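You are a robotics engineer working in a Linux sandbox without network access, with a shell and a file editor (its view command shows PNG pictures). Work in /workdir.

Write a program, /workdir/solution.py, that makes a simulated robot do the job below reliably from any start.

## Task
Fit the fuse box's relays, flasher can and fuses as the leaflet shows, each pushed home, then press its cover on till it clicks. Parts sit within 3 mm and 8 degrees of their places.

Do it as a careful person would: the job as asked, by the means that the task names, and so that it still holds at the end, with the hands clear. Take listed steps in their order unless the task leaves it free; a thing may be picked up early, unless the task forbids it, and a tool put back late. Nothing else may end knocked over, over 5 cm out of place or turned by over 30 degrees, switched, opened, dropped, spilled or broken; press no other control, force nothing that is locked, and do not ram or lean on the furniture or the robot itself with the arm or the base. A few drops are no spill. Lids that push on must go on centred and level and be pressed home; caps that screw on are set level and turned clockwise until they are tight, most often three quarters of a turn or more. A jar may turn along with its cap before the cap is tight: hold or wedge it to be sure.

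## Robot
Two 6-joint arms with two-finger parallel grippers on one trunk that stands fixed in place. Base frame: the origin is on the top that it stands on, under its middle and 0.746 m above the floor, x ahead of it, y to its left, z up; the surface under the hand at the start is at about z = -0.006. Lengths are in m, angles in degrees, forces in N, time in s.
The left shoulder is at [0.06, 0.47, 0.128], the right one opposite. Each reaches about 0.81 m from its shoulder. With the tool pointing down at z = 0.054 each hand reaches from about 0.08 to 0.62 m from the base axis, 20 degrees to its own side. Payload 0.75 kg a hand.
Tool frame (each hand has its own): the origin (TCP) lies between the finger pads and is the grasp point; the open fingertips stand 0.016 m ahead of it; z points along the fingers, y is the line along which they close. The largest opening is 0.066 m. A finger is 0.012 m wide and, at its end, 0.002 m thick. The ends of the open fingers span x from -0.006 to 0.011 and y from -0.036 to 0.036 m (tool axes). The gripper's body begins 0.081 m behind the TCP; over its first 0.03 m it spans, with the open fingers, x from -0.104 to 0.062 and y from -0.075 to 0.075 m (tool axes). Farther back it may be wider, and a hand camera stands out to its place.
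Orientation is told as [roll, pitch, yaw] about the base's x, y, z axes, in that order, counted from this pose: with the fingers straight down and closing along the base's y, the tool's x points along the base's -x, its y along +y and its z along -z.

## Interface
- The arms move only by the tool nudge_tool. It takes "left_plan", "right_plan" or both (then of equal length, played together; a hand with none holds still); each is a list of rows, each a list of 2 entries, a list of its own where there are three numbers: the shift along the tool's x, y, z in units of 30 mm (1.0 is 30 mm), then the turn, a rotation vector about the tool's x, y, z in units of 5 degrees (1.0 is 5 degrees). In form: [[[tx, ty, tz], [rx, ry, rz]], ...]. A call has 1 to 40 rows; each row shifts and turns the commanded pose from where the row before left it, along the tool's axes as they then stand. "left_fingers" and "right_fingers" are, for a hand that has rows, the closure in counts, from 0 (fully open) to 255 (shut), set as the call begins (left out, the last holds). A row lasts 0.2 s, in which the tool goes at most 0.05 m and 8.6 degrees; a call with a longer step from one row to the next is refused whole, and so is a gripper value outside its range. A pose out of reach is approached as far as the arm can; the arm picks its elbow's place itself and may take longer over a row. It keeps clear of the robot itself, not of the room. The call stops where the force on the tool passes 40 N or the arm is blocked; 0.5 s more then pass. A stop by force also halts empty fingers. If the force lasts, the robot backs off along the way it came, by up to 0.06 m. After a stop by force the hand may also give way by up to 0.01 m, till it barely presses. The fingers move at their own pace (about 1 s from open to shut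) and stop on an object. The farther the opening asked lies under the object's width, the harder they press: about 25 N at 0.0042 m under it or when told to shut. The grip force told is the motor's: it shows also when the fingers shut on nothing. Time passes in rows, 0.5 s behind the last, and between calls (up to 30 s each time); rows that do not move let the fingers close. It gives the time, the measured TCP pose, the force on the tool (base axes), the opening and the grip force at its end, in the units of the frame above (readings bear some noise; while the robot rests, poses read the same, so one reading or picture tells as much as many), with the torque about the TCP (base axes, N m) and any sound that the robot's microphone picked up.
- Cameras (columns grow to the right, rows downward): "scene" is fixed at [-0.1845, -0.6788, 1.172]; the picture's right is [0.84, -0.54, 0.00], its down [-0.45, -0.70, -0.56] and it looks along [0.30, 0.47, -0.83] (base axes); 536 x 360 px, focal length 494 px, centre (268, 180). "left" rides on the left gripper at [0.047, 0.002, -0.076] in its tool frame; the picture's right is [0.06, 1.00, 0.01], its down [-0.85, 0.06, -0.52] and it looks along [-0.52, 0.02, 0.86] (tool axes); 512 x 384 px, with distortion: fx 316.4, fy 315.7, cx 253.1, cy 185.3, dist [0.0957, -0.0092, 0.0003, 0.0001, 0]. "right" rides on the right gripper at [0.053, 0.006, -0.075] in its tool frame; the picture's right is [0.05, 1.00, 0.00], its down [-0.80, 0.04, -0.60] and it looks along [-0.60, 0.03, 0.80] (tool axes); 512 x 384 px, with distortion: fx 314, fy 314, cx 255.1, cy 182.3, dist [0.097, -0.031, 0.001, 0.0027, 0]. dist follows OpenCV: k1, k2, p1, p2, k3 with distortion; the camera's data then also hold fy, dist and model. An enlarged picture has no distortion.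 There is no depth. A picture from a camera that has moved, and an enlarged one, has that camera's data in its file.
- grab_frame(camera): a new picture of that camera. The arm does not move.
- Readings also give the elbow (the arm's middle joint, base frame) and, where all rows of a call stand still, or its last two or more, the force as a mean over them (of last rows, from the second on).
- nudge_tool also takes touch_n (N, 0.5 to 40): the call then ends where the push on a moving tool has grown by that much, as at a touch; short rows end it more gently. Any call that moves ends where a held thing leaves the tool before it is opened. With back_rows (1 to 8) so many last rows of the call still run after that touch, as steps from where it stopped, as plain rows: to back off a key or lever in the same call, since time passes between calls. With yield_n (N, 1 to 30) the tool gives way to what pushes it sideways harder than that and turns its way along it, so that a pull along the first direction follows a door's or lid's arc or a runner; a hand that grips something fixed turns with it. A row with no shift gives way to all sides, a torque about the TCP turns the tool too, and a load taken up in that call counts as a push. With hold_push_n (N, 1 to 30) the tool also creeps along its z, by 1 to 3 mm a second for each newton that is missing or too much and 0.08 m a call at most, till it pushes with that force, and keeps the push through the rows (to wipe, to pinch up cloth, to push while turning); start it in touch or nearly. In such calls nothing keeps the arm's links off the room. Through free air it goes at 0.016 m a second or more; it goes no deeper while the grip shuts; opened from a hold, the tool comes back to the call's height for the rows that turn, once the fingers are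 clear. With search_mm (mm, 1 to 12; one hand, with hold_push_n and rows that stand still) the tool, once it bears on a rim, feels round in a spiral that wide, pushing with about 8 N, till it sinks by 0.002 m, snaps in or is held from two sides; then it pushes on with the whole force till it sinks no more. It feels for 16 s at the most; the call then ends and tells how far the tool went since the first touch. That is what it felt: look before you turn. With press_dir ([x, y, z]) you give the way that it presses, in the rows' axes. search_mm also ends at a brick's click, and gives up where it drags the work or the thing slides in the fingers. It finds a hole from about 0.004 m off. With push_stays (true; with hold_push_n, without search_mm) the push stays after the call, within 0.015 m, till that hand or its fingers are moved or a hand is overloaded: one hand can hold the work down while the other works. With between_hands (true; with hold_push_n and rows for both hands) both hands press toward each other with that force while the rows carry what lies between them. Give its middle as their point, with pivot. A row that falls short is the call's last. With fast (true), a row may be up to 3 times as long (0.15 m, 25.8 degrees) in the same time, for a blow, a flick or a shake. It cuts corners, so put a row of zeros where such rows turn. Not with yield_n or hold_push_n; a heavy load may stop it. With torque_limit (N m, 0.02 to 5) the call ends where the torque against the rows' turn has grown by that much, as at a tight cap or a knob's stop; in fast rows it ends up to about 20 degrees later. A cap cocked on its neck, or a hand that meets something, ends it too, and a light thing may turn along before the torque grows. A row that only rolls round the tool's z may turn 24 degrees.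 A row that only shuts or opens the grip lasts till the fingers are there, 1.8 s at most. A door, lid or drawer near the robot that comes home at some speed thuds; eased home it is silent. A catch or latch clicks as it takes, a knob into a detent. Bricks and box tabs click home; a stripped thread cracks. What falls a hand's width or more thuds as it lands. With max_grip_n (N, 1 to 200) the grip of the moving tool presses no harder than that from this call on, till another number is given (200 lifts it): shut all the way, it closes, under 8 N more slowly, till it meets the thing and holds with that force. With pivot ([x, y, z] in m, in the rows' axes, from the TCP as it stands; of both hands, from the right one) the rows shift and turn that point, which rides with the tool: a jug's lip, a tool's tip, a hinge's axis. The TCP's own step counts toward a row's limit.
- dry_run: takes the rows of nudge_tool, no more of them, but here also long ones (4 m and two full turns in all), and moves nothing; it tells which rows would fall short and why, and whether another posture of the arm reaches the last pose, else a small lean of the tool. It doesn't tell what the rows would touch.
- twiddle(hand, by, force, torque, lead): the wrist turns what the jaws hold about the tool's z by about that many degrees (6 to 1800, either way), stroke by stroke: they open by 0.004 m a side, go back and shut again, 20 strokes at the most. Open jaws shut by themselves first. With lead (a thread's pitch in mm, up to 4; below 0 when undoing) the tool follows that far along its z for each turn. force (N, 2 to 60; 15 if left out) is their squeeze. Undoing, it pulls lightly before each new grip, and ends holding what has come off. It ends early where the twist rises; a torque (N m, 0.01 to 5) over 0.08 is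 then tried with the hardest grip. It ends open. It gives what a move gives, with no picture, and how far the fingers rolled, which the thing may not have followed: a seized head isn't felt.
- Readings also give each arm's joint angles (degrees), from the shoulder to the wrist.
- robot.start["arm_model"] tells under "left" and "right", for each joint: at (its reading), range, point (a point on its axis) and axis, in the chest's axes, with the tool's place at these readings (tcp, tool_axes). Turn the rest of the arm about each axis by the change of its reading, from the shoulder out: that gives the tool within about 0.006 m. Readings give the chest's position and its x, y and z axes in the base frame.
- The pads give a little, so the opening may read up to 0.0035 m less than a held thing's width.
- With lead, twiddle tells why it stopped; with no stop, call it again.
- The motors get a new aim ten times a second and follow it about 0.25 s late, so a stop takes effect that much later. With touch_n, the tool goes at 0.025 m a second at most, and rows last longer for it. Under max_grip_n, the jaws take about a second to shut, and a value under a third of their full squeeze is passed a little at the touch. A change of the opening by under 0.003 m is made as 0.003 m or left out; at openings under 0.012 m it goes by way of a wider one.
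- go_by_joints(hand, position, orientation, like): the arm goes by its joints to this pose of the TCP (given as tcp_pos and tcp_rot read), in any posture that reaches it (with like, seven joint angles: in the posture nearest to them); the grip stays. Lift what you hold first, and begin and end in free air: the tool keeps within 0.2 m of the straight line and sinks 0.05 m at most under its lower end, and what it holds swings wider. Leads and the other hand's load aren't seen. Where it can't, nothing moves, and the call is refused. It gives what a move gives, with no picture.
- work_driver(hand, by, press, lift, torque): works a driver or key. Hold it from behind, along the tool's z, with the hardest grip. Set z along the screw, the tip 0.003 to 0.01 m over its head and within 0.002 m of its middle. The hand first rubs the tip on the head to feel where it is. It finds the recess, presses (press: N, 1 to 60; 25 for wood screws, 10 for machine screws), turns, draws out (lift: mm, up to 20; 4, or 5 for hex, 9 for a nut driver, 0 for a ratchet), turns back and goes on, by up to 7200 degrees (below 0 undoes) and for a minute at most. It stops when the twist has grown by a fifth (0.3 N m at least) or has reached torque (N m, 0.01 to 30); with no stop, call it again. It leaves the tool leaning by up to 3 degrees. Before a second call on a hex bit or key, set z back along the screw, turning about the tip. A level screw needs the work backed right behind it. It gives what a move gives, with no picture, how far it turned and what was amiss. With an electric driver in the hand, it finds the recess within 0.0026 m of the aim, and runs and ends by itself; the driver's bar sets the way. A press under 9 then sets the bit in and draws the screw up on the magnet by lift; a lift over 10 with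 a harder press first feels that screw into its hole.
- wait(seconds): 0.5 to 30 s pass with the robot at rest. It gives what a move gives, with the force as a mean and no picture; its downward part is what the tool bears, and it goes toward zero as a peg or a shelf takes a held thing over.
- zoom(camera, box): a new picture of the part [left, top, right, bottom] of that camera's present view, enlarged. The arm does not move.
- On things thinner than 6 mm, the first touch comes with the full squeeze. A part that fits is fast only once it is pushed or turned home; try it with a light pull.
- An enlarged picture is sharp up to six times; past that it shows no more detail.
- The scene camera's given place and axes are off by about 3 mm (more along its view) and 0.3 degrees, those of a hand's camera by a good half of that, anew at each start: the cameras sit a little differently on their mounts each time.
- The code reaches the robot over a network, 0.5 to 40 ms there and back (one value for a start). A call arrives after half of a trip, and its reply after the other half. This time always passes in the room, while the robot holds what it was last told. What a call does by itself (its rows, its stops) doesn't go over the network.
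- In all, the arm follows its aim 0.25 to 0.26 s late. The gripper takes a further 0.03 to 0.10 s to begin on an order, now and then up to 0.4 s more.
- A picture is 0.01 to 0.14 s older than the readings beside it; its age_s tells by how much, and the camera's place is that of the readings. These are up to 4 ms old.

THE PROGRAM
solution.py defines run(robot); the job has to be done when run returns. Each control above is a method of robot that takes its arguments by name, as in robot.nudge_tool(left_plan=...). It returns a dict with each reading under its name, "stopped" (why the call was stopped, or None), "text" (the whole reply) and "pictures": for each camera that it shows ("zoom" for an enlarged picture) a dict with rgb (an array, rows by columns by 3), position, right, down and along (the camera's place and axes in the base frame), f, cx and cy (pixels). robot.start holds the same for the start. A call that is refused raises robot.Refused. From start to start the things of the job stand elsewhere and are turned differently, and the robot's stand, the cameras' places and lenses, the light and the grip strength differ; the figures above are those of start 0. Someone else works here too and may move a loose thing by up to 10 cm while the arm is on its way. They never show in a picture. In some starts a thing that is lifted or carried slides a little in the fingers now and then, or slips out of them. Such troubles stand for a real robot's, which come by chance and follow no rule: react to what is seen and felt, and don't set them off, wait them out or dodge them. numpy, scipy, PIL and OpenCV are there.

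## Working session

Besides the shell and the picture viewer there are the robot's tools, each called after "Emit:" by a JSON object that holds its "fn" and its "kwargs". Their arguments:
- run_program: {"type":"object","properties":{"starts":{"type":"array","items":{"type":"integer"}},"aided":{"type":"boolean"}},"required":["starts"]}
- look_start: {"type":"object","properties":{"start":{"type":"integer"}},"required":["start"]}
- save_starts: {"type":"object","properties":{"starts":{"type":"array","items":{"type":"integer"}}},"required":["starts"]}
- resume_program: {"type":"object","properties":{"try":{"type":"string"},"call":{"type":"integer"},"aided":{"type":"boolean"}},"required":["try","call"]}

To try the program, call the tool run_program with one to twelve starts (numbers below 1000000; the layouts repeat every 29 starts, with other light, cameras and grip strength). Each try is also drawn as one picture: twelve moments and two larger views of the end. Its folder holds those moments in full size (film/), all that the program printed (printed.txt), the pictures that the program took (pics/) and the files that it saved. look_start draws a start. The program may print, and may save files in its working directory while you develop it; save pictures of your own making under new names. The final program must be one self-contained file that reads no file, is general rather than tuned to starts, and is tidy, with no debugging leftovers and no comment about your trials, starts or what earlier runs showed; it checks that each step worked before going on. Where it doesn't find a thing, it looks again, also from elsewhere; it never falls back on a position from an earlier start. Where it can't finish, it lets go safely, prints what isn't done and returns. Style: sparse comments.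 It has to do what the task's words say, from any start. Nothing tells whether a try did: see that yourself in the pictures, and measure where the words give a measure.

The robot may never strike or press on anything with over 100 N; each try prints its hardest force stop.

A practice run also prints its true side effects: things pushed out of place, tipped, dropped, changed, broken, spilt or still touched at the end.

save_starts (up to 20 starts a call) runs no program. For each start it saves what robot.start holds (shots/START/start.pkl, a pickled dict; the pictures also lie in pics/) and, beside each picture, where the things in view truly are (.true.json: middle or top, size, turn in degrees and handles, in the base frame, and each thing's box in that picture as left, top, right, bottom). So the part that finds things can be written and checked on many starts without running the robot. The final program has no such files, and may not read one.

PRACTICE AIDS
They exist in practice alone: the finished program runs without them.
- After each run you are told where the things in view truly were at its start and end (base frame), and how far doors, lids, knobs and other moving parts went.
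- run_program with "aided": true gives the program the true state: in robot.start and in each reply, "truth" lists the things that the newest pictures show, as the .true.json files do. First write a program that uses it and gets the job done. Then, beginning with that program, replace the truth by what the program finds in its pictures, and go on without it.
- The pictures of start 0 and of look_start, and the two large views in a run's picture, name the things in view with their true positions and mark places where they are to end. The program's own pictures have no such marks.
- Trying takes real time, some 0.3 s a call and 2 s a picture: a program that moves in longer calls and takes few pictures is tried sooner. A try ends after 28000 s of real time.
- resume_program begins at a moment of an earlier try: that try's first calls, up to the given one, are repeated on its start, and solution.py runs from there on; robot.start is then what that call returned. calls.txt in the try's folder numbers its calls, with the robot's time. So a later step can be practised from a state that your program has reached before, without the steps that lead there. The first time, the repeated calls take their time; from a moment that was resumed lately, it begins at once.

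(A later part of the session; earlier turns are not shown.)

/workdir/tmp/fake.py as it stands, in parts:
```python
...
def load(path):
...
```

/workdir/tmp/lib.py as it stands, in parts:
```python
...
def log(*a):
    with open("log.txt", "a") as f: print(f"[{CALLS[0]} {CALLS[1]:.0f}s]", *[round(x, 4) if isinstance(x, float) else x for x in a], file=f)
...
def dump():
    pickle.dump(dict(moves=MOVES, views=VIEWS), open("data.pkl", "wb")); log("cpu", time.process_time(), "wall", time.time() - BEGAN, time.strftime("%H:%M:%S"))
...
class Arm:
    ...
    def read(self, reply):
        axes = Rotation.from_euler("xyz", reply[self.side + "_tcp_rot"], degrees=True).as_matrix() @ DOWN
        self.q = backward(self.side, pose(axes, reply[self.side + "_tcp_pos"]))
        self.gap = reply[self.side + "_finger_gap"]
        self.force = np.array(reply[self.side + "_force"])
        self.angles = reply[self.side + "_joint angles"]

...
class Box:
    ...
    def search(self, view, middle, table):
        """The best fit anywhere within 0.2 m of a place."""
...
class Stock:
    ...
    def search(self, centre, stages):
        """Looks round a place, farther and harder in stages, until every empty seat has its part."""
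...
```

Emit:
{"fn": "run_program", "kwargs": {"starts": [249,255,232,234,235,236,237,239,240,241,242,243], "aided": true}}

```text
start 249: the program ran to its end; ended at 8888 s after 6755 calls; force stops 1, the hardest at 40 N; side effects: fb leaflet tipped; fb leaflet was pushed out of place; fb leaflet is still touched; picture: runs/027_start249/film.png
truly, at the start (base frame, m): fuse box middle [0.282, -0.239, 0.012], turned -158.0 degrees; red fuse middle [0.309, 0.065, 0.001], turned -2.0 degrees; yellow fuse middle [0.445, -0.055, 0.001], turned -175.0 degrees; yellow fuse middle [0.229, 0.012, 0.001], turned 15.0 degrees; green fuse middle [0.116, -0.128, 0.001], turned 3.0 degrees; blue fuse middle [0.034, -0.135, 0.001], turned 95.0 degrees; orange fuse middle [0.378, 0.101, 0.001], turned 172.0 degrees; green fuse middle [0.383, -0.067, 0.001], turned -111.0 degrees; yellow fuse middle [0.212, -0.379, 0.001], turned -176.0 degrees; orange fuse middle [0.075, 0.028, 0.001], turned 127.0 degrees; black relay middle [0.277, -0.374, 0.011], turned 149.0 degrees; white relay middle [0.265, -0.546, 0.011], turned -71.0 degrees; black relay middle [0.507, -0.402, 0.011], turned -159.0 degrees; flasher can middle [0.538, -0.467, 0.012], turned -143.0 degrees; black relay middle [0.365, -0.339, 0.011], turned -162.0 degrees; fuse box cover middle [0.464, -0.245, 0.028], turned 96.0 degrees
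truly, at the end (base frame, m): fuse box middle [0.231, -0.28, 0.012], turned -153.0 degrees; red fuse middle [0.309, 0.065, 0.001], turned -2.0 degrees; yellow fuse middle [0.228, -0.611, 0.001], turned 90.0 degrees; yellow fuse middle [0.336, -0.608, 0.001], turned 135.0 degrees; green fuse middle [0.184, -0.279, 0.032], turned -153.0 degrees; blue fuse middle [0.221, -0.26, 0.032], turned -153.0 degrees; orange fuse middle [0.235, -0.457, 0.001], turned 135.0 degrees; green fuse middle [0.239, -0.25, 0.032], turned 27.0 degrees; yellow fuse middle [0.344, -0.351, 0.001], turned 0.0 degrees; orange fuse middle [0.256, -0.533, 0.001], turned -45.0 degrees; black relay middle [0.172, -0.338, 0.034], turned 27.0 degrees; white relay middle [0.278, -0.284, 0.034], turned 27.0 degrees; black relay middle [0.312, -0.265, 0.034], turned 27.0 degrees; flasher can middle [0.207, -0.32, 0.036], turned 27.0 degrees; black relay middle [0.243, -0.302, 0.034], turned 27.0 degrees; fuse box cover middle [0.464, -0.245, 0.028], turned 96.0 degrees
Setback: the fuse doesn't snap home.
Setback: the fuse doesn't snap home.
Setback: the fuse slid in the fingers.
Setback: the fuse doesn't snap home.
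Setback: no fuse was found.
Setback: no fuse was found.
Setback: the fuse isn't where it lay.
Setback: the fuse doesn't snap home.
Setback: the fuse slid in the fingers.
Setback: the fuse doesn't snap home.
Setback: no fuse was found.
Setback: no fuse was found.
Setback: the fuse doesn't snap home.
Setback: the fuse slid in the fingers.
Setback: the fuse doesn't snap home.
Setback: the fuse doesn't snap home.
Setback: no fuse was found.
Setback: no fuse was found.
Setback: the fuse slid in the fingers.
Setback: the fuse slid in the fingers.
Setback: the fuse isn't where it lay.
Setback: the fuse isn't where it lay.
Setback: the fuse doesn't snap home.
Setback: the fuse doesn't snap home.
Setback: the fuse isn't where it lay.
Setback: the fuse doesn't snap home.
Setback: the fuse doesn't snap home.
Setback: the fuse doesn't snap home.
Setback: the fuse isn't where it lay.
Setback: the fuse doesn't snap home.
Setback: the fuse doesn't snap home.
Setback: the fuse doesn't snap home.
Setback: the fuse isn't where it lay.
Setback: the fuse isn't where it lay.
Setback: the left arm fell short.
Setback: the fuse slid in the fingers.
Setback: no fuse was found.
Setback: the fuse doesn't snap home.
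Setback: the fuse slid in the fingers.
Setback: the fuse doesn't snap home.
Setback: the fuse doesn't snap home.
Setback: the fuse isn't where it lay.
Setback: no fuse was found.
Setback: the fuse isn't where it lay.
Setback: the fuse isn't where it lay.
Setback: the fuse isn't where it lay.
Setback: stopped in row 4 (right hand): the held thing left the tool.
Setback: no fuse was found.
Setback: stopped in row 3 (right hand): the force on the tool passed its limit at 40 N (the readings are from after the stop).
Setback: the fuse slid in the fingers.
Setback: the fuse slid in the fingers.
Setback: the fuse doesn't snap home.
Not done: seats 6, 7, 8, 11, 13, 14 are empty (1 to 5 take relays and can), and the cover is off.

start 255: the program ran to its end; ended at 992 s after 736 calls; force stops 1, the hardest at 48 N; side effects: none; picture: runs/027_start255/film.png
truly, at the start (base frame, m): fuse box middle [0.169, 0.035, 0.008], turned -90.0 degrees; red fuse middle [0.273, 0.12, -0.002], turned 157.0 degrees; yellow fuse middle [0.147, 0.221, -0.002], turned 72.0 degrees; yellow fuse middle [0.355, 0.156, -0.002], turned -2.0 degrees; green fuse middle [0.294, 0.04, -0.002], turned -62.0 degrees; blue fuse middle [0.332, 0.331, -0.002], turned -51.0 degrees; orange fuse middle [0.465, 0.23, -0.002], turned 2.0 degrees; green fuse middle [0.159, 0.369, -0.002], turned 13.0 degrees; yellow fuse middle [0.418, 0.294, -0.002], turned 36.0 degrees; orange fuse middle [0.426, 0.154, -0.002], turned -17.0 degrees; black relay middle [0.118, -0.184, 0.007], turned -123.0 degrees; white relay middle [0.258, -0.049, 0.007], turned -71.0 degrees; black relay middle [0.402, -0.17, 0.007], turned 110.0 degrees; flasher can middle [0.254, -0.268, 0.008], turned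 -170.0 degrees; black relay middle [0.09, -0.288, 0.007], turned 21.0 degrees; fuse box cover middle [0.413, 0.002, 0.023], turned -83.0 degrees
truly, at the end (base frame, m): fuse box middle [0.169, 0.033, 0.008], turned -89.0 degrees; red fuse middle [0.146, 0.111, 0.027], turned 91.0 degrees; yellow fuse middle [0.148, -0.026, 0.027], turned 91.0 degrees; yellow fuse middle [0.146, 0.092, 0.027], turned -89.0 degrees; green fuse middle [0.147, 0.053, 0.027], turned 91.0 degrees; blue fuse middle [0.147, 0.033, 0.027], turned 91.0 degrees; orange fuse middle [0.148, 0.013, 0.027], turned 91.0 degrees; green fuse middle [0.147, -0.006, 0.027], turned 91.0 degrees; yellow fuse middle [0.146, 0.072, 0.027], turned 91.0 degrees; orange fuse middle [0.148, -0.045, 0.027], turned 91.0 degrees; black relay middle [0.192, 0.034, 0.029], turned -89.0 degrees; white relay middle [0.191, 0.071, 0.03], turned -89.0 degrees; black relay middle [0.191, 0.108, 0.029], turned -89.0 degrees; flasher can middle [0.193, -0.004, 0.032], turned -89.0 degrees; black relay middle [0.193, -0.041, 0.029], turned -89.0 degrees; fuse box cover middle [0.169, 0.033, 0.043], turned 91.0 degrees
Setback: the fuse slid in the fingers.
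Setback: stopped in row 3 (left hand): the force on the tool passed its limit at 48 N (the readings are from after the stop).
Done: all parts are pushed home and the cover has clicked on.

start 232: the program ran to its end; ended at 1153 s after 839 calls; force stops 0; side effects: none; picture: runs/027_start232/film.png
truly, at the start (base frame, m): fuse box middle [0.269, -0.13, 0.008], turned -94.0 degrees; red fuse middle [0.408, 0.042, -0.002], turned 113.0 degrees; yellow fuse middle [0.316, 0.254, -0.002], turned 178.0 degrees; green fuse middle [0.17, 0.113, -0.002], turned -174.0 degrees; blue fuse middle [0.221, 0.186, -0.002], turned -77.0 degrees; orange fuse middle [0.291, 0.068, 0.017], turned 87.0 degrees; green fuse middle [0.494, 0.106, -0.002], turned 166.0 degrees; yellow fuse middle [0.127, -0.173, -0.002], turned -174.0 degrees; orange fuse middle [0.132, 0.061, -0.002], turned 162.0 degrees; black relay middle [0.043, -0.194, 0.007], turned -157.0 degrees; white relay middle [0.417, -0.281, 0.007], turned -8.0 degrees; black relay middle [0.035, -0.265, 0.007], turned -142.0 degrees; flasher can middle [0.138, -0.079, 0.008], turned 124.0 degrees; black relay middle [0.356, -0.3, 0.007], turned -153.0 degrees; fuse box cover middle [0.401, -0.122, 0.023], turned 86.0 degrees; fuse block middle [0.292, 0.106, 0.003], turned -93.0 degrees
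truly, at the end (base frame, m): fuse box middle [0.265, -0.136, 0.008], turned -94.0 degrees; red fuse middle [0.248, -0.055, 0.027], turned -94.0 degrees; yellow fuse middle [0.247, -0.095, 0.027], turned -94.0 degrees; yellow fuse middle [0.239, -0.194, 0.027], turned 86.0 degrees; green fuse middle [0.245, -0.114, 0.027], turned 86.0 degrees; blue fuse middle [0.243, -0.134, 0.027], turned 86.0 degrees; orange fuse middle [0.238, -0.213, 0.027], turned 86.0 degrees; green fuse middle [0.241, -0.174, 0.027], turned -94.0 degrees; yellow fuse middle [0.247, -0.075, 0.027], turned 86.0 degrees; orange fuse middle [0.242, -0.154, 0.027], turned 86.0 degrees; black relay middle [0.289, -0.137, 0.029], turned 86.0 degrees; white relay middle [0.291, -0.099, 0.029], turned 86.0 degrees; black relay middle [0.284, -0.212, 0.03], turned 86.0 degrees; flasher can middle [0.286, -0.175, 0.032], turned 86.0 degrees; black relay middle [0.294, -0.062, 0.029], turned 86.0 degrees; fuse box cover middle [0.265, -0.136, 0.043], turned -94.0 degrees
Setback: the fuse isn't where it lay.
Done: all parts are pushed home and the cover has clicked on.

start 234: the program ran to its end; ended at 947 s after 686 calls; force stops 0; side effects: none; picture: runs/027_start234/film.png
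truly, at the start (base frame, m): fuse box middle [0.27, -0.031, 0.009], turned -98.0 degrees; red fuse middle [0.115, 0.083, -0.002], turned -79.0 degrees; yellow fuse middle [0.109, -0.02, -0.002], turned 33.0 degrees; yellow fuse middle [0.03, 0.108, -0.002], turned -147.0 degrees; green fuse middle [0.432, 0.172, -0.002], turned 61.0 degrees; blue fuse middle [0.104, 0.158, -0.002], turned -79.0 degrees; orange fuse middle [0.387, 0.111, -0.002], turned -100.0 degrees; green fuse middle [0.193, 0.301, -0.002], turned -50.0 degrees; yellow fuse middle [0.371, 0.25, -0.002], turned -135.0 degrees; orange fuse middle [0.325, 0.341, -0.002], turned 13.0 degrees; black relay middle [0.049, -0.21, 0.008], turned 159.0 degrees; white relay middle [0.134, 0.031, 0.008], turned 15.0 degrees; black relay middle [0.437, -0.261, 0.008], turned -92.0 degrees; flasher can middle [0.251, -0.343, 0.009], turned 136.0 degrees; black relay middle [0.415, -0.325, 0.008], turned 111.0 degrees; fuse box cover middle [0.396, -0.043, 0.025], turned -101.0 degrees
truly, at the end (base frame, m): fuse box middle [0.266, -0.041, 0.009], turned -97.0 degrees; red fuse middle [0.253, 0.045, 0.029], turned 83.0 degrees; yellow fuse middle [0.251, 0.024, 0.029], turned -97.0 degrees; green fuse middle [0.238, -0.08, 0.029], turned 83.0 degrees; blue fuse middle [0.244, -0.039, 0.03], turned 83.0 degrees; orange fuse middle [0.24, -0.059, 0.029], turned 83.0 degrees; green fuse middle [0.246, -0.018, 0.029], turned 83.0 degrees; yellow fuse middle [0.235, -0.101, 0.029], turned 83.0 degrees; orange fuse middle [0.233, -0.122, 0.029], turned 83.0 degrees; black relay middle [0.3, 0.035, 0.032], turned 83.0 degrees; white relay middle [0.296, -0.005, 0.032], turned 83.0 degrees; black relay middle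 [0.28, -0.123, 0.032], turned 83.0 degrees; flasher can middle [0.287, -0.084, 0.035], turned -97.0 degrees; black relay middle [0.291, -0.045, 0.032], turned 83.0 degrees; fuse box cover middle [0.266, -0.041, 0.046], turned 83.0 degrees; routing fork middle [0.276, 0.465, 0.03], turned -96.0 degrees
Setback: the relay isn't where it lay.
Done: all parts are pushed home and the cover has clicked on.

start 235: the program ran to its end; ended at 1047 s after 788 calls; force stops 0; side effects: none; picture: runs/027_start235/film.png
truly, at the start (base frame, m): fuse box middle [0.275, -0.058, 0.012], turned -93.0 degrees; red fuse middle [0.276, 0.338, 0.001], turned 41.0 degrees; yellow fuse middle [0.365, 0.281, 0.001], turned 146.0 degrees; yellow fuse middle [0.209, 0.056, 0.001], turned -24.0 degrees; green fuse middle [0.121, 0.016, 0.001], turned 104.0 degrees; blue fuse middle [0.146, 0.057, 0.001], turned -27.0 degrees; orange fuse middle [0.434, 0.161, 0.001], turned -24.0 degrees; green fuse middle [0.512, 0.149, 0.001], turned 174.0 degrees; yellow fuse middle [0.181, -0.093, 0.001], turned -175.0 degrees; orange fuse middle [0.455, 0.101, 0.001], turned -129.0 degrees; black relay middle [0.148, -0.144, 0.011], turned 108.0 degrees; white relay middle [0.044, -0.197, 0.011], turned 78.0 degrees; black relay middle [0.445, -0.189, 0.011], turned -167.0 degrees; black relay middle [0.131, -0.054, 0.011], turned 143.0 degrees; fuse box cover middle [0.407, -0.053, 0.027], turned -105.0 degrees; fuse block middle [0.315, 0.177, 0.007], turned -97.0 degrees
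truly, at the end (base frame, m): fuse box middle [0.269, -0.066, 0.012], turned -88.0 degrees; red fuse middle [0.244, 0.012, 0.031], turned -88.0 degrees; yellow fuse middle [0.245, -0.008, 0.03], turned 92.0 degrees; yellow fuse middle [0.25, -0.126, 0.031], turned 92.0 degrees; green fuse middle [0.249, -0.106, 0.031], turned 92.0 degrees; blue fuse middle [0.248, -0.067, 0.031], turned 92.0 degrees; orange fuse middle [0.25, -0.146, 0.031], turned 92.0 degrees; green fuse middle [0.247, -0.047, 0.031], turned -88.0 degrees; yellow fuse middle [0.246, -0.027, 0.031], turned 92.0 degrees; orange fuse middle [0.248, -0.087, 0.031], turned 92.0 degrees; black relay middle [0.289, 0.01, 0.033], turned -88.0 degrees; white relay middle [0.291, -0.028, 0.033], turned -88.0 degrees; black relay middle [0.292, -0.065, 0.033], turned 92.0 degrees; flasher can middle [0.295, -0.103, 0.035], turned 92.0 degrees; black relay middle [0.295, -0.14, 0.033], turned 92.0 degrees; fuse box cover middle [0.269, -0.066, 0.046], turned 92.0 degrees
Setback: the can doesn't go into its place.
Setback: the fuse slid in the fingers.
Setback: the fuse slid in the fingers.
Done: all parts are pushed home and the cover has clicked on.

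start 236: the program ran to its end; ended at 1073 s after 779 calls; force stops 0; side effects: none; picture: runs/027_start236/film.png
truly, at the start (base frame, m): fuse box middle [0.206, -0.023, 0.007], turned 2.0 degrees; red fuse middle [0.285, 0.241, -0.004], turned -159.0 degrees; yellow fuse middle [0.122, -0.157, -0.004], turned -116.0 degrees; yellow fuse middle [0.364, 0.14, -0.004], turned -140.0 degrees; green fuse middle [0.494, 0.134, -0.004], turned 77.0 degrees; blue fuse middle [0.379, 0.076, -0.004], turned -84.0 degrees; orange fuse middle [0.156, 0.16, -0.004], turned 8.0 degrees; green fuse middle [0.149, 0.263, -0.004], turned -106.0 degrees; yellow fuse middle [0.372, 0.229, -0.004], turned 76.0 degrees; orange fuse middle [0.134, 0.089, -0.004], turned -116.0 degrees; black relay middle [0.373, -0.424, 0.006], turned 73.0 degrees; white relay middle [0.317, -0.139, 0.006], turned -46.0 degrees; black relay middle [0.126, -0.269, 0.006], turned -69.0 degrees; flasher can middle [0.363, -0.343, 0.006], turned -80.0 degrees; black relay middle [0.479, -0.231, 0.006], turned 66.0 degrees; fuse box cover middle [0.398, -0.062, 0.023], turned -79.0 degrees
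truly, at the end (base frame, m): fuse box middle [0.207, -0.024, 0.007], turned 1.0 degrees; red fuse middle [0.124, -0.049, 0.027], turned -179.0 degrees; yellow fuse middle [0.269, -0.045, 0.027], turned -179.0 degrees; yellow fuse middle [0.165, -0.048, 0.027], turned 1.0 degrees; green fuse middle [0.186, -0.048, 0.027], turned 1.0 degrees; blue fuse middle [0.207, -0.047, 0.027], turned 1.0 degrees; orange fuse middle [0.29, -0.046, 0.027], turned 1.0 degrees; green fuse middle [0.249, -0.046, 0.027], turned 1.0 degrees; yellow fuse middle [0.145, -0.049, 0.027], turned -179.0 degrees; orange fuse middle [0.228, -0.047, 0.026], turned 1.0 degrees; black relay middle [0.206, 0.001, 0.029], turned 1.0 degrees; white relay middle [0.166, -0.001, 0.029], turned -179.0 degrees; black relay middle [0.127, -0.001, 0.029], turned -179.0 degrees; flasher can middle [0.246, 0.002, 0.032], turned 1.0 degrees; black relay middle [0.285, 0.003, 0.029], turned 1.0 degrees; fuse box cover middle [0.207, -0.024, 0.043], turned -179.0 degrees
Setback: the fuse slid in the fingers.
Setback: the fuse isn't where it lay.
Setback: the fuse isn't where it lay.
Done: all parts are pushed home and the cover has clicked on.

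start 237: the program ran to its end; ended at 961 s after 702 calls; force stops 0; side effects: none; picture: runs/027_start237/film.png
truly, at the start (base frame, m): fuse box middle [0.257, -0.015, 0.006], turned -89.0 degrees; red fuse middle [0.464, 0.111, -0.005], turned -102.0 degrees; yellow fuse middle [0.386, 0.149, -0.005], turned -101.0 degrees; yellow fuse middle [0.212, 0.278, -0.005], turned -5.0 degrees; green fuse middle [0.489, 0.025, -0.005], turned -80.0 degrees; blue fuse middle [0.333, 0.354, -0.005], turned 89.0 degrees; orange fuse middle [0.259, 0.28, -0.005], turned 112.0 degrees; green fuse middle [0.116, 0.162, -0.005], turned 102.0 degrees; yellow fuse middle [0.451, 0.196, -0.005], turned -74.0 degrees; orange fuse middle [0.199, 0.153, -0.005], turned 32.0 degrees; black relay middle [0.418, -0.221, 0.005], turned 135.0 degrees; white relay middle [0.034, -0.27, 0.005], turned -12.0 degrees; black relay middle [0.132, -0.002, 0.005], turned -155.0 degrees; flasher can middle [0.127, -0.128, 0.005], turned 3.0 degrees; black relay middle [0.367, -0.275, 0.005], turned -96.0 degrees; fuse box cover middle [0.394, -0.024, 0.021], turned -88.0 degrees
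truly, at the end (base frame, m): fuse box middle [0.255, -0.019, 0.006], turned -89.0 degrees; red fuse middle [0.232, 0.06, 0.025], turned -89.0 degrees; yellow fuse middle [0.232, 0.04, 0.024], turned -89.0 degrees; yellow fuse middle [0.233, 0.02, 0.025], turned 91.0 degrees; green fuse middle [0.233, 0.0, 0.025], turned 91.0 degrees; blue fuse middle [0.233, -0.02, 0.024], turned 91.0 degrees; orange fuse middle [0.233, -0.04, 0.024], turned -89.0 degrees; green fuse middle [0.235, -0.06, 0.025], turned -89.0 degrees; yellow fuse middle [0.234, -0.08, 0.025], turned -89.0 degrees; orange fuse middle [0.235, -0.1, 0.025], turned 91.0 degrees; black relay middle [0.277, 0.057, 0.027], turned -89.0 degrees; white relay middle [0.278, 0.019, 0.027], turned -89.0 degrees; black relay middle [0.28, -0.095, 0.027], turned 91.0 degrees; flasher can middle [0.28, -0.057, 0.029], turned -89.0 degrees; black relay middle [0.279, -0.019, 0.027], turned -89.0 degrees; fuse box cover middle [0.255, -0.019, 0.04], turned 91.0 degrees
Setback: the right arm fell short.
Done: all parts are pushed home and the cover has clicked on.

start 239: the program ran to its end; ended at 1026 s after 762 calls; force stops 0; side effects: none; picture: runs/027_start239/film.png
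truly, at the start (base frame, m): fuse box middle [0.258, -0.102, 0.008], turned -87.0 degrees; red fuse middle [0.384, 0.157, -0.003], turned -176.0 degrees; yellow fuse middle [0.323, 0.048, -0.003], turned -5.0 degrees; green fuse middle [0.398, 0.104, -0.003], turned -15.0 degrees; blue fuse middle [0.166, -0.022, -0.003], turned -14.0 degrees; orange fuse middle [0.328, 0.239, -0.003], turned -88.0 degrees; green fuse middle [0.398, 0.209, -0.003], turned -38.0 degrees; yellow fuse middle [0.102, 0.131, -0.003], turned 127.0 degrees; orange fuse middle [0.116, 0.191, -0.003], turned 12.0 degrees; black relay middle [0.037, -0.223, 0.007], turned -105.0 degrees; white relay middle [0.423, -0.204, 0.007], turned -26.0 degrees; black relay middle [0.287, -0.403, 0.007], turned 29.0 degrees; flasher can middle [0.143, -0.129, 0.007], turned 40.0 degrees; black relay middle [0.074, -0.162, 0.007], turned 48.0 degrees; fuse box cover middle [0.428, -0.045, 0.023], turned -92.0 degrees; relay block middle [0.297, -0.296, 0.003], turned -81.0 degrees
truly, at the end (base frame, m): fuse box middle [0.254, -0.105, 0.008], turned -87.0 degrees; red fuse middle [0.228, -0.027, 0.027], turned -87.0 degrees; yellow fuse middle [0.229, -0.047, 0.027], turned 93.0 degrees; yellow fuse middle [0.236, -0.166, 0.027], turned 93.0 degrees; green fuse middle [0.231, -0.087, 0.027], turned 93.0 degrees; blue fuse middle [0.232, -0.107, 0.027], turned 93.0 degrees; orange fuse middle [0.236, -0.186, 0.027], turned 93.0 degrees; green fuse middle [0.234, -0.146, 0.027], turned 93.0 degrees; yellow fuse middle [0.23, -0.067, 0.027], turned 93.0 degrees; orange fuse middle [0.233, -0.126, 0.027], turned 93.0 degrees; black relay middle [0.278, -0.104, 0.029], turned 93.0 degrees; white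 relay middle [0.276, -0.066, 0.029], turned 93.0 degrees; black relay middle [0.273, -0.029, 0.029], turned -87.0 degrees; flasher can middle [0.279, -0.142, 0.031], turned 93.0 degrees; black relay middle [0.282, -0.18, 0.029], turned 93.0 degrees; fuse box cover middle [0.254, -0.105, 0.042], turned 93.0 degrees
Done: all parts are pushed home and the cover has clicked on.

start 240: the program ran to its end; ended at 1023 s after 750 calls; force stops 0; side effects: none; picture: runs/027_start240/film.png
truly, at the start (base frame, m): fuse box middle [0.251, 0.018, 0.013], turned -102.0 degrees; red fuse middle [0.29, 0.321, 0.002], turned 167.0 degrees; yellow fuse middle [0.467, 0.072, 0.002], turned 175.0 degrees; yellow fuse middle [0.231, 0.284, 0.002], turned -104.0 degrees; green fuse middle [0.132, 0.045, 0.002], turned -123.0 degrees; orange fuse middle [0.489, 0.248, 0.002], turned 18.0 degrees; green fuse middle [0.351, 0.306, 0.002], turned 9.0 degrees; yellow fuse middle [0.459, -0.057, 0.002], turned 42.0 degrees; orange fuse middle [0.408, 0.257, 0.002], turned 33.0 degrees; black relay middle [0.093, -0.141, 0.012], turned -138.0 degrees; white relay middle [0.021, -0.181, 0.012], turned 30.0 degrees; black relay middle [0.141, -0.04, 0.012], turned 90.0 degrees; black relay middle [0.404, -0.15, 0.012], turned 148.0 degrees; fuse box cover middle [0.371, -0.001, 0.029], turned -103.0 degrees; fuse block middle [0.303, 0.203, 0.008], turned -101.0 degrees; relay block middle [0.221, -0.199, 0.008], turned -101.0 degrees
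truly, at the end (base frame, m): fuse box middle [0.25, 0.017, 0.013], turned -102.0 degrees; red fuse middle [0.245, 0.103, 0.033], turned 78.0 degrees; yellow fuse middle [0.215, -0.038, 0.033], turned 78.0 degrees; yellow fuse middle [0.236, 0.062, 0.032], turned -102.0 degrees; green fuse middle [0.233, 0.042, 0.033], turned 78.0 degrees; blue fuse middle [0.228, 0.022, 0.033], turned 78.0 degrees; orange fuse middle [0.224, 0.002, 0.032], turned 78.0 degrees; green fuse middle [0.219, -0.018, 0.033], turned 78.0 degrees; yellow fuse middle [0.241, 0.082, 0.032], turned -102.0 degrees; orange fuse middle [0.211, -0.059, 0.033], turned 78.0 degrees; black relay middle [0.259, -0.065, 0.035], turned 78.0 degrees; white relay middle [0.282, 0.051, 0.034], turned -102.0 degrees; black relay middle [0.274, 0.012, 0.035], turned -102.0 degrees; flasher can middle [0.266, -0.026, 0.037], turned 78.0 degrees; black relay middle [0.29, 0.089, 0.035], turned -102.0 degrees; fuse box cover middle [0.25, 0.017, 0.049], turned 78.0 degrees
Done: all parts are pushed home and the cover has clicked on.

start 241: the program ran to its end; ended at 906 s after 663 calls; force stops 0; side effects: none; picture: runs/027_start241/film.png
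truly, at the start (base frame, m): 
truly, at the end (base frame, m): fuse box middle [0.248, -0.012, 0.01], turned -81.0 degrees; red fuse middle [0.214, 0.063, 0.028], turned -81.0 degrees; yellow fuse middle [0.235, -0.074, 0.029], turned 99.0 degrees; yellow fuse middle [0.217, 0.043, 0.028], turned 99.0 degrees; green fuse middle [0.223, 0.004, 0.028], turned 99.0 degrees; blue fuse middle [0.226, -0.015, 0.029], turned 99.0 degrees; orange fuse middle [0.238, -0.094, 0.028], turned -81.0 degrees; green fuse middle [0.232, -0.054, 0.029], turned 99.0 degrees; yellow fuse middle [0.22, 0.024, 0.029], turned 99.0 degrees; orange fuse middle [0.229, -0.035, 0.028], turned -81.0 degrees; black relay middle [0.282, -0.083, 0.031], turned 99.0 degrees; white relay middle [0.264, 0.029, 0.031], turned -81.0 degrees; black relay middle [0.27, -0.009, 0.031], turned -81.0 degrees; flasher can middle [0.276, -0.046, 0.033], turned -81.0 degrees; black relay middle [0.259, 0.066, 0.031], turned 99.0 degrees; fuse box cover middle [0.248, -0.012, 0.044], turned 99.0 degrees
Setback: the fuse isn't where it lay.
Done: all parts are pushed home and the cover has clicked on.

start 242: the program ran to its end; ended at 993 s after 731 calls; force stops 0; side effects: none; picture: runs/027_start242/film.png
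truly, at the start (base frame, m): fuse box middle [0.301, -0.145, 0.008], turned -75.0 degrees; red fuse middle [0.171, -0.057, -0.002], turned 17.0 degrees; yellow fuse middle [0.403, 0.129, -0.002], turned 139.0 degrees; yellow fuse middle [0.26, 0.002, -0.002], turned 67.0 degrees; green fuse middle [0.416, 0.197, -0.002], turned 41.0 degrees; blue fuse middle [0.149, 0.099, -0.002], turned 49.0 degrees; orange fuse middle [0.4, 0.037, -0.002], turned -53.0 degrees; green fuse middle [0.191, 0.178, -0.002], turned -178.0 degrees; yellow fuse middle [0.117, -0.136, -0.002], turned -177.0 degrees; orange fuse middle [0.239, 0.232, -0.002], turned 139.0 degrees; black relay middle [0.176, -0.117, 0.007], turned 154.0 degrees; white relay middle [0.154, -0.256, 0.007], turned -172.0 degrees; black relay middle [0.358, -0.431, 0.007], turned -116.0 degrees; flasher can middle [0.505, -0.141, 0.008], turned 137.0 degrees; black relay middle [0.488, -0.332, 0.007], turned 68.0 degrees; fuse box cover middle [0.414, -0.102, 0.023], turned -81.0 degrees
truly, at the end (base frame, m): fuse box middle [0.299, -0.151, 0.008], turned -74.0 degrees; red fuse middle [0.256, -0.081, 0.027], turned -74.0 degrees; yellow fuse middle [0.262, -0.1, 0.027], turned 106.0 degrees; yellow fuse middle [0.268, -0.119, 0.027], turned 106.0 degrees; green fuse middle [0.288, -0.194, 0.027], turned 106.0 degrees; blue fuse middle [0.278, -0.157, 0.027], turned 106.0 degrees; orange fuse middle [0.283, -0.175, 0.027], turned 106.0 degrees; green fuse middle [0.272, -0.138, 0.027], turned 106.0 degrees; yellow fuse middle [0.294, -0.213, 0.027], turned -74.0 degrees; orange fuse middle [0.299, -0.232, 0.028], turned 106.0 degrees; black relay middle [0.321, -0.145, 0.029], turned 106.0 degrees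; white relay middle [0.31, -0.109, 0.03], turned 106.0 degrees; black relay middle [0.341, -0.216, 0.029], turned -74.0 degrees; flasher can middle [0.331, -0.18, 0.032], turned -74.0 degrees; black relay middle [0.301, -0.073, 0.029], turned -74.0 degrees; fuse box cover middle [0.299, -0.151, 0.042], turned 106.0 degrees
Setback: the can isn't where it lay.
Done: all parts are pushed home and the cover has clicked on.

start 243: the program ran to its end; ended at 992 s after 742 calls; force stops 0; side effects: none; picture: runs/027_start243/film.png
truly, at the start (base frame, m): fuse box middle [0.231, -0.014, 0.012], turned -100.0 degrees; red fuse middle [0.11, 0.158, 0.001], turned 80.0 degrees; yellow fuse middle [0.389, 0.022, 0.001], turned -101.0 degrees; yellow fuse middle [0.272, 0.301, 0.001], turned -70.0 degrees; blue fuse middle [0.322, -0.051, 0.001], turned 14.0 degrees; orange fuse middle [0.112, -0.045, 0.001], turned 70.0 degrees; green fuse middle [0.335, 0.019, 0.001], turned 2.0 degrees; yellow fuse middle [0.466, 0.06, 0.001], turned 92.0 degrees; orange fuse middle [0.442, 0.227, 0.001], turned -170.0 degrees; black relay middle [0.053, -0.168, 0.011], turned -125.0 degrees; white relay middle [0.365, -0.303, 0.011], turned 49.0 degrees; black relay middle [0.202, -0.37, 0.011], turned -114.0 degrees; flasher can middle [0.147, -0.34, 0.011], turned -87.0 degrees; black relay middle [0.153, 0.08, 0.011], turned 118.0 degrees; fuse box cover middle [0.398, -0.134, 0.027], turned -107.0 degrees; fuse block middle [0.328, 0.198, 0.007], turned -71.0 degrees
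truly, at the end (base frame, m): fuse box middle [0.231, -0.004, 0.012], turned -101.0 degrees; red fuse middle [0.224, 0.081, 0.031], turned -101.0 degrees; yellow fuse middle [0.196, -0.06, 0.032], turned 79.0 degrees; yellow fuse middle [0.216, 0.041, 0.031], turned 79.0 degrees; green fuse middle [0.213, 0.021, 0.031], turned 79.0 degrees; blue fuse middle [0.208, 0.0, 0.031], turned 79.0 degrees; orange fuse middle [0.205, -0.02, 0.031], turned -101.0 degrees; green fuse middle [0.201, -0.04, 0.031], turned -101.0 degrees; yellow fuse middle [0.22, 0.061, 0.031], turned 79.0 degrees; orange fuse middle [0.193, -0.081, 0.031], turned 79.0 degrees; black relay middle [0.269, 0.068, 0.033], turned 79.0 degrees; white relay middle [0.262, 0.03, 0.034], turned -101.0 degrees; black relay middle [0.254, -0.009, 0.033], turned -101.0 degrees; flasher can middle [0.247, -0.047, 0.036], turned -101.0 degrees; black relay middle [0.239, -0.086, 0.033], turned 79.0 degrees; fuse box cover middle [0.231, -0.004, 0.047], turned -101.0 degrees
Setback: the fuse slid in the fingers.
Setback: the fuse isn't where it lay.
Done: all parts are pushed home and the cover has clicked on.
```

```bash
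cd /workdir; grep -n "=== SEAT\|SETBACK\|NOTE\|SOUND" runs/027_start249/log.txt | cut -c1-120 | head -32; grep -n "scale\|calib" runs/027_start249/log.txt | head -5 | cut -c1-250; sed -n 1,22p runs/027_start249/log.txt | cut -c1-200 | tail -12
```

```text
260:[340 432s] === SEAT 0 relay checkpoint 340
294:[386 502s] SOUND snap
296:[390 506s] === SEAT 1 relay checkpoint 390
333:[438 574s] SOUND snap
335:[442 578s] === SEAT 2 relay checkpoint 442
367:[485 639s] SOUND snap
369:[489 643s] === SEAT 4 relay checkpoint 489
402:[533 701s] SOUND snap
404:[537 705s] === SEAT 3 can checkpoint 537
441:[583 775s] SOUND snap
443:[587 779s] === SEAT 5 fuse checkpoint 587
476:[628 838s] NOTE no snap [-0.68 -1.05 -6.52]
493:[651 863s] SETBACK the fuse doesn't snap home
494:[655 867s] === SEAT 5 fuse checkpoint 655
513:[675 893s] NOTE no snap [-0.67 -0.85 -7.11]
531:[699 919s] SETBACK the fuse doesn't snap home
532:[703 924s] === SEAT 5 fuse checkpoint 703
538:[710 937s] SETBACK the fuse slid in the fingers
539:[714 942s] === SEAT 5 fuse checkpoint 714
557:[733 966s] NOTE no snap [-0.3  -1.29 -8.82]
570:[752 988s] SETBACK the fuse doesn't snap home
572:[762 1001s] === SEAT 6 fuse checkpoint 762
861:[1117 1471s] SETBACK no fuse was found
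862:[1119 1473s] === SEAT 7 fuse checkpoint 1119
1130:[1433 1881s] SETBACK no fuse was found
1131:[1435 1885s] === SEAT 5 fuse checkpoint 1435
1136:[1439 1889s] SETBACK the fuse isn't where it lay
1137:[1443 1894s] === SEAT 5 fuse checkpoint 1443
1325:[1661 2162s] NOTE no snap [-0.78  0.59 -7.89]
1344:[1686 2189s] SETBACK the fuse doesn't snap home
1345:[1690 2194s] === SEAT 5 fuse checkpoint 1690
1351:[1697 2207s] SETBACK the fuse slid in the fingers
2:[5 9s] v002 5 calib 0.90 [10.7   2.14]
3:[7 14s] v003 7 calib 0.78 [3.78 0.66]
4:[9 19s] v004 9 calib 0.86 [1.63 0.62]
5:[11 24s] v005 11 calib 0.84 [4.53 0.49]
6:[13 33s] v006 13 calib 0.78 [1.11 1.04]
[25 68s] v011 25 calib 0.69 [8.9  1.14]
[27 72s] v012 27 calib 0.76 [1.82 0.7 ]
[29 77s] v013 29 calib 0.86 [2.79 1.36]
[31 80s] v014 31 calib 0.82 [0.97 0.3 ]
[33 85s] v015 33 calib 0.86 [0.98 0.94]
[35 88s] v016 35 calib 0.74 [1.33 0.5 ]
[37 94s] v017 37 calib 0.86 [1.05 0.57]
[37 94s] calib [-7.68  2.66 -3.09 -0.04  0.33 -2.13  2.79] [ 0.39 -0.57 -0.12 -1.06 -0.24  0.27 -0.22 -0.78 -3.27  0.13  0.08 -0.08] [-1.01 -0.15 -0.34  2.3  -0.05  1.39 -0.34  2.11 -2.72  0.28 -0.04 
[39 98s] v018 39 sheet 0.73
[41 104s] v019 41 plan 0.81
[41 104s] plan [('r', 225, 6, 35), ('r', 67, 4, 90), ('r', 221, 6, 31), ('c', 170, 2, 73), ('r', 216, 4, 27), ('f', 8, 62, 86), ('f', 50, 67, 92), ('f', 52, 68, 89), ('f', 145, 48, 65), ('f', 221, 55,
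[41 104s] search [ 0.28 -0.24] 1 0 {'fuse', 'cover', 'can', 'relay'}
```

```bash
cd /workdir; sed -n 21p runs/027_start249/log.txt | cut -c100-400; sed -n 22,260p runs/027_start249/log.txt | grep "search\|tint\|<[a-z]* fuse" | cut -c1-170 | head -70
```

```text
6, 4, 27), ('f', 8, 62, 86), ('f', 50, 67, 92), ('f', 52, 68, 89), ('f', 145, 48, 65), ('f', 221, 55, 74), ('f', 28, 71, 82), ('f', 141, 47, 60), ('f', 49, 70, 78), ('f', 29, 71, 77)]
[41 104s] search [ 0.28 -0.24] 1 0 {'fuse', 'cover', 'can', 'relay'}
[45 112s]    id fuse 0.7612 0.6547 56 0.0 0 [0.96 0.15 0.26] True True 0.05 -7 <red fuse 7>
[45 112s] v020 45 fuse 0.76 [311.79  65.62   3.16] hue 352 0.46 <red fuse 3>
[47 112s]    id fuse 0.6777 0.5166 56 0.0 0 [0.28 0.58 0.25] True True -0.03 -6 <green fuse 2>
[47 112s] v022 47 fuse 0.68 [ 119.28 -127.95    4.19] hue 115 0.37 <green fuse 3>
[55 124s]    id fuse 0.8258 0.7776 55 0.0 0 [1.23 0.79 0.14] True True 0.05 -5 <yellow fuse 5>
[55 124s] v029 55 fuse 0.83 [448.81 -54.88   2.9 ] hue 36 0.72 <yellow fuse 4>
[56 124s]    id fuse 0.6904 0.5865 56 0.0 0 [0.26 0.66 0.25] True True 0.04 -4 <green fuse 4>
[56 124s] v030 56 fuse 0.69 [386.13 -66.03   3.38] hue 118 0.39 <green fuse 3>
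[58 124s]    id fuse 0.7642 0.8674 36 0.0 0 [1.25 0.9  0.52] True True 0.07 -3 <yellow fuse 1>
[58 124s] v032 58 fuse 0.76 [ 215.17 -378.99    3.09] hue 31 0.89 <yellow fuse 3>
[68 137s]    id fuse 0.6877 0.7145 56 0.0 0 [0.24 0.36 0.58] True True 0.01 -7 <blue fuse 5>
[68 137s] v039 68 fuse 0.69 [  38.32 -134.16    3.48] hue 220 0.39 <blue fuse 4>
[70 137s]    id fuse 0.6908 0.6431 56 0.0 0 [0.96 0.61 0.11] True True 0.08 -7 <yellow fuse 3>
[70 137s] v041 70 fuse 0.69 [229.49  12.19   3.21] hue 35 0.56 <yellow fuse 1>
[71 137s]    id fuse 0.783 0.7225 56 0.0 0 [1.26 0.49 0.27] True True -0.04 -3 <orange fuse 6>
[71 137s] v042 71 fuse 0.78 [382.19 101.24   4.6 ] hue 14 0.67 <orange fuse 4>
[72 137s]    id fuse 0.7025 0.825 68 0.0 0 [0.78 0.3  0.16] True True 0.09 -7 <orange fuse 4>
[72 137s] v043 72 fuse 0.70 [79.02 27.03  3.  ] hue 14 0.41 <orange fuse 4>
[198 269s] search [ 0.28 -0.24] 1 1 {'fuse'}
```

```bash
cd /workdir; cat > tmp/d15.py <<'E'
import glob,re,pickle,numpy as np,ast
rows=[]
for run in sorted(glob.glob('runs/0[12]*_start*')):
    try: L=open(run+'/log.txt').read().split('=== SEAT')[0]
    except: continue
    m=re.search(r"plan (\[\('r.*\])",L)
    if not m: continue
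    plan=ast.literal_eval(m.group(1))[5:]
    try: V={v['n']:v['side'][0] for v in pickle.load(open(run+'/data.pkl','rb'))['views']}
    except: continue
    P=[(n,int(h),V.get(int(k),'?')) for k,h,n in re.findall(r"v\d+ (\d+) fuse .* hue (\d+) \S+ <(\w+) fuse",L)]
    if len(P)<5: continue
    w=lambda h:(h+60)%360-60
    lf=dict(red=w(plan[0][1]),orange=np.mean([plan[5][1],plan[8][1]]),yellow=np.mean([plan[i][1] for i in (1,2,7)]),green=np.mean([plan[3][1],plan[6][1]]),blue=plan[4][1])
    rows.append((run[5:],lf,[(n,w(h),s) for n,h,s in P],[w(p[1]) for p in plan]))
pickle.dump(rows,open('tmp/hues.pkl','wb')); print(len(rows))
key=lambda r:np.mean([h-r[1][n] for n,h,s in r[2] if n in('red','orange','yellow')])
rows.sort(key=key)
for r in rows[:9]+rows[-6:]:
    print(r[0][4:],' | '.join(f"{n[0]} {r[1][n]:.0f}: "+' '.join(f'{h}{s}' for m,h,s in r[2] if m==n) for n in r[1]))
for n in ('red','orange','yellow','green','blue'):
    a=np.array([r[1][n] for r in rows]); b=np.array([h for r in rows for m,h,s in r[2] if m==n]); d=np.array([h-r[1][n] for r in rows for m,h,s in r[2] if m==n])
    e=np.array([h-np.mean([x for k,x,_ in r[2] if k==n]) for r in rows for m,h,s in r[2] if m==n])
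    print(n,'leaflet %.0f..%.0f'%(a.min(),a.max()),'part %.0f..%.0f'%(b.min(),b.max()),'diff %.1f+-%.1f [%.0f %.0f]'%(d.mean(),d.std(),d.min(),d.max()),'within %.1f'%abs(e).max())
g=[]
for r in rows:
    H=lambda n:[h for m,h,s in r[2] if m==n]
    if H('red') and H('orange') and H('yellow'): g.append((min(H('orange'))-max(H('red')),min(H('yellow'))-max(H('orange'))))
print(np.sort(g,axis=0)[:5].T)
E
python tmp/d15.py
```

```text
66
start249 r 8: -8r | o 28: 14l 14l | y 50: 36r 31r 35l | g 143: 115r 118r | b 221: 220l
start10 r 12: -7l | o 32: 16l 18l | y 52: 40l 40l 41l | g 144: 122l 121l | b 224: 218l
start123 r 8: -11l | o 28: 15l 14l | y 50: 40r 39r 39l | g 144: 122l 121l | b 222: 217r
start219 r 5: -9l | o 27: 17l 13l | y 49: 38r 37r 38l | g 140: 115r 122l | b 221: 217r
start255 r 9: -3r | o 30: 18l 18l | y 52: 40l 40l 40l | g 142: 116r 125l | b 222: 219l
start225 r 2: -11r | o 26: 19r 19r | y 49: 43r 43r 41l | g 139: 128r 130r | b 220: 218r
start221 r 2: -10l | o 24: 17r 17r | y 47: 41r 41l 41l | g 134: 119r 116r | b 219: 214l
start239 r 5: -6l | o 28: 22l 21r | y 50: 44l 45r 44l 43r | g 138: 128l 127l | b 221: 217l
start142 r 9: 5l | o 30: 23l 24l | y 51: 46l 43l 43r | g 141: 127l 126l | b 223: 220l
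start0 r -13: 4l | o 18: 26l | y 42: 49r 49l 47l | g 124: 127l 125l | b 214: 216l
start7 r -16: 6r | o 14: 25r 25r | y 41: 45r 43r 44r | g 122: 129r 127r | b 212: 225r
start138 r -10: 9r | o 18: 28r 28r | y 41: 49r 49r 46l | g 130: 138r 137l | b 215: 225r
start227 r -13: 4l | o 16: 28l 24l | y 42: 48l 50l 50l | g 125: 134l 135l | b 213: 224l
start242 r -13: 6l | o 16: 26r 27l | y 41: 48r 48l 46l | g 124: 134l 134l | b 212: 224l
start130 r -7: 12l | o 22: 33l 32l | y 45: 55l 54l 53l | g 129: 138l 142l | b 216: 226l
red leaflet -16..14 part -16..12 diff 1.3+-9.5 [-19 22] within 0.0
orange leaflet 14..32 part 12..33 diff -1.2+-5.9 [-16 12] within 4.0
yellow leaflet 41..53 part 31..56 diff -2.0+-5.1 [-19 10] within 4.5
green leaflet 122..148 part 111..142 diff -6.1+-8.8 [-28 13] within 10.0
blue leaflet 211..226 part 213..231 diff 3.0+-5.0 [-6 15] within 2.0
[[15 16 17 17 17]
 [14 14 16 16 17]]
```

```bash
cd /workdir; cat > tmp/d16.py <<'E'
import pickle,numpy as np,itertools
from scipy.optimize import linear_sum_assignment as lsa
rows=pickle.load(open('tmp/hues.pkl','rb'))
names='red yellow yellow green blue orange green yellow orange'.split()
full=[r for r in rows if sorted(n for n,_,_ in r[2])==sorted(names)]; print(len(full))
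def test(sw,lee,R):
    bad=0; worst=0; own=0
    for a,b in itertools.product(rows,full):
        aim=np.array(a[3],float); h=np.array([x for _,x,_ in b[2]],float)
        s=np.interp(aim,(0,23,45,60,120),sw); l=np.interp(aim,(0,23,45,60,120),lee)
        M=lambda t:((h[None]-(aim+s*t)[:,None])/l[:,None])**2
        def cost(t):
            m=np.minimum(M(t),1); return m[lsa(m)].sum()+(t/45)**2
        t=min(range(-R,R+1,2),key=cost); m=M(t); i,j=lsa(np.where(m<1,m,100))
        ok=all(names[x]==b[2][y][0] and m[x,y]<1 for x,y in zip(i,j)); bad+=not ok
        if ok: worst=max(worst,m[i,j].max())
        if a is b: own=max(own,m[i,j].max())
    print(sw,lee,'bad',bad,'of',len(rows)*len(full),'worst %.2f own %.2f'%(worst,own))
test((1,.58,.33,.33,.4),(12,12,12,12,45),30)
test((1,.7,.55,.55,.7),(12,12,12,12,45),32)
test((1,.75,.65,.65,.7),(13,12,13,13,45),32)
test((1,.8,.75,.75,.7),(14,12,13,13,45),32)
E
python tmp/d16.py; for r in 255 237; do grep -B4 -A1 STOPPED runs/027_start$r/log.txt | cut -c1-330; done; grep -B14 "SETBACK the can" runs/027_start235/log.txt | cut -c1-170
```

```text
52
(1, 0.58, 0.33, 0.33, 0.4) (12, 12, 12, 12, 45) bad 16 of 3432 worst 0.86 own 0.53
(1, 0.7, 0.55, 0.55, 0.7) (12, 12, 12, 12, 45) bad 10 of 3432 worst 0.69 own 0.56
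(1, 0.75, 0.65, 0.65, 0.7) (13, 12, 13, 13, 45) bad 7 of 3432 worst 0.85 own 0.59
(1, 0.8, 0.75, 0.75, 0.7) (14, 12, 13, 13, 45) bad 8 of 3432 worst 0.86 own 0.73
[567 784s] v163 567 pre 0.71 0.51 [ 0.2  0.6 -2.1 -2.7 -0.6  0.1] -2.4
[568 784s] v164 568 foam 2782
[568 784s]   crowding 0.0 0.0
[570 786s] v165 570 pre 0.65 0.25 [ 0.7 -1.8 -5.3 -1.5 -1.6  0.3] -5.6
[572 788s] STOPPED left stopped in row 3 (left hand): the force on the tool passed its limit at 48 N (the readings are from after the stop); the commanded pose is now the measured one [-0.6 -1.7  4.7] [-39.22 -13.25 151.85  -6.36  54.4   26.73] [-39.35 -12.   152.37  -6.69  52.59  27.72]
[572 788s] SETBACK stopped in row 3 (left hand): the force on the tool passed its limit at 48 N (the readings are from after the stop)
[561 769s]   in left err [-0.74  0.51  1.2   0.16 -0.04  0.18] F [-1.   1.4 12.4] lag [ 0.55 -0.07  0.44 -0.14 -0.9   0.6 ] gap 0.036
[562 770s]   grip side 0.0251 0.0268
[564 772s] meet head 1.9492 [0.32 0.   0.1 ] [-49.97  17.22  98.46 -52.31  34.67  73.51] [  48.61   14.41  102.36   53.34   35.3  -163.25] 0.0096
[567 778s] v177 567 own 0.73 0.73 [-0.6  0.1 -0.4 -0.3  6.  -0.1] [-0.6  0.1 -0.4 -0.3  6.1 -0.1]
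[568 780s] STOPPED right row 4 (row 4: joint 6 at its end (1 is at the shoulder); short by 0.005 m and 1.0 degrees) [0.4 0.9 2.2] [  44.68    9.9   107.87   63.83   36.91 -174.91] [ 44.7    9.56 109.15  68.4   36.02 180.59]
[568 780s] SETBACK the right arm fell short
[354 491s]   lowered [-0.58 -0.03 -0.51 -0.57  0.26 -0.05] [-1.5 -3.2  6. ]
[355 492s]   lowered [ 0.75  0.19 -0.98 -0.56  0.36 -0.14] [-1.9 -5.9  8.9]
[357 494s]   low [2.8 0. ] right err [-0.5  -0.57  0.71 -0.23  0.06 -0.12] F [ 3.3  5.5 -0.1] lag [-0.17 -2.49  0.49  0.17 -0.42 -0.48] gap 0.0249
[358 494s] v128 358 box 0.79 n104 [-0.1 -0.   0.1 -0.1  0.   0.2]
[358 494s] v129 358 own 0.72 0.76 [ 0.9 -0.   0.  -0.   2.   0. ] [ 1.2 -0.  -1.1 -0.5  2.1 -0. ]
[358 494s]   trim [ 2.36  1.78 -0.16  0.24] height 5.572
[359 495s]   trim [-0.74 -0.72  0.03  0.01] height 5.4584
[360 496s]   lowered [-1.06  0.93 -1.   -0.34  2.13  0.08] [-0.6 -2.6  4.5]
[361 497s]   lowered [-1.06  0.93 -1.1  -0.34  2.13  0.08] [-2.  -0.4  7.5]
[363 499s]   low [-2.8  0. ] right err [-0.23 -0.15 -2.33 -0.06  0.33  0.15] F [0.6 1.2 1.5] lag [ 0.26 -1.07  0.28 -0.39 -0.02  0.29] gap 0.0249
[364 499s] v130 364 box 0.78 n95 [-0.4 -1.4  0.1 -0.1  0.  -0.2]
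[364 499s] v131 364 own 0.71 0.75 [ 0.1  0.2 -0.2 -0.3  0.3  0. ] [ 0.3  0.3 -0.8 -0.8  0.2  0.2]
[364 499s]   trim [ 0.52 -1.   -0.03 -0.43] height 2.5561
[365 501s]   lowered [-0.9   0.48  0.31 -0.4   0.88  0.09] [-3.7 -5.2  7.7]
[366 502s] SETBACK the can doesn't go into its place
```

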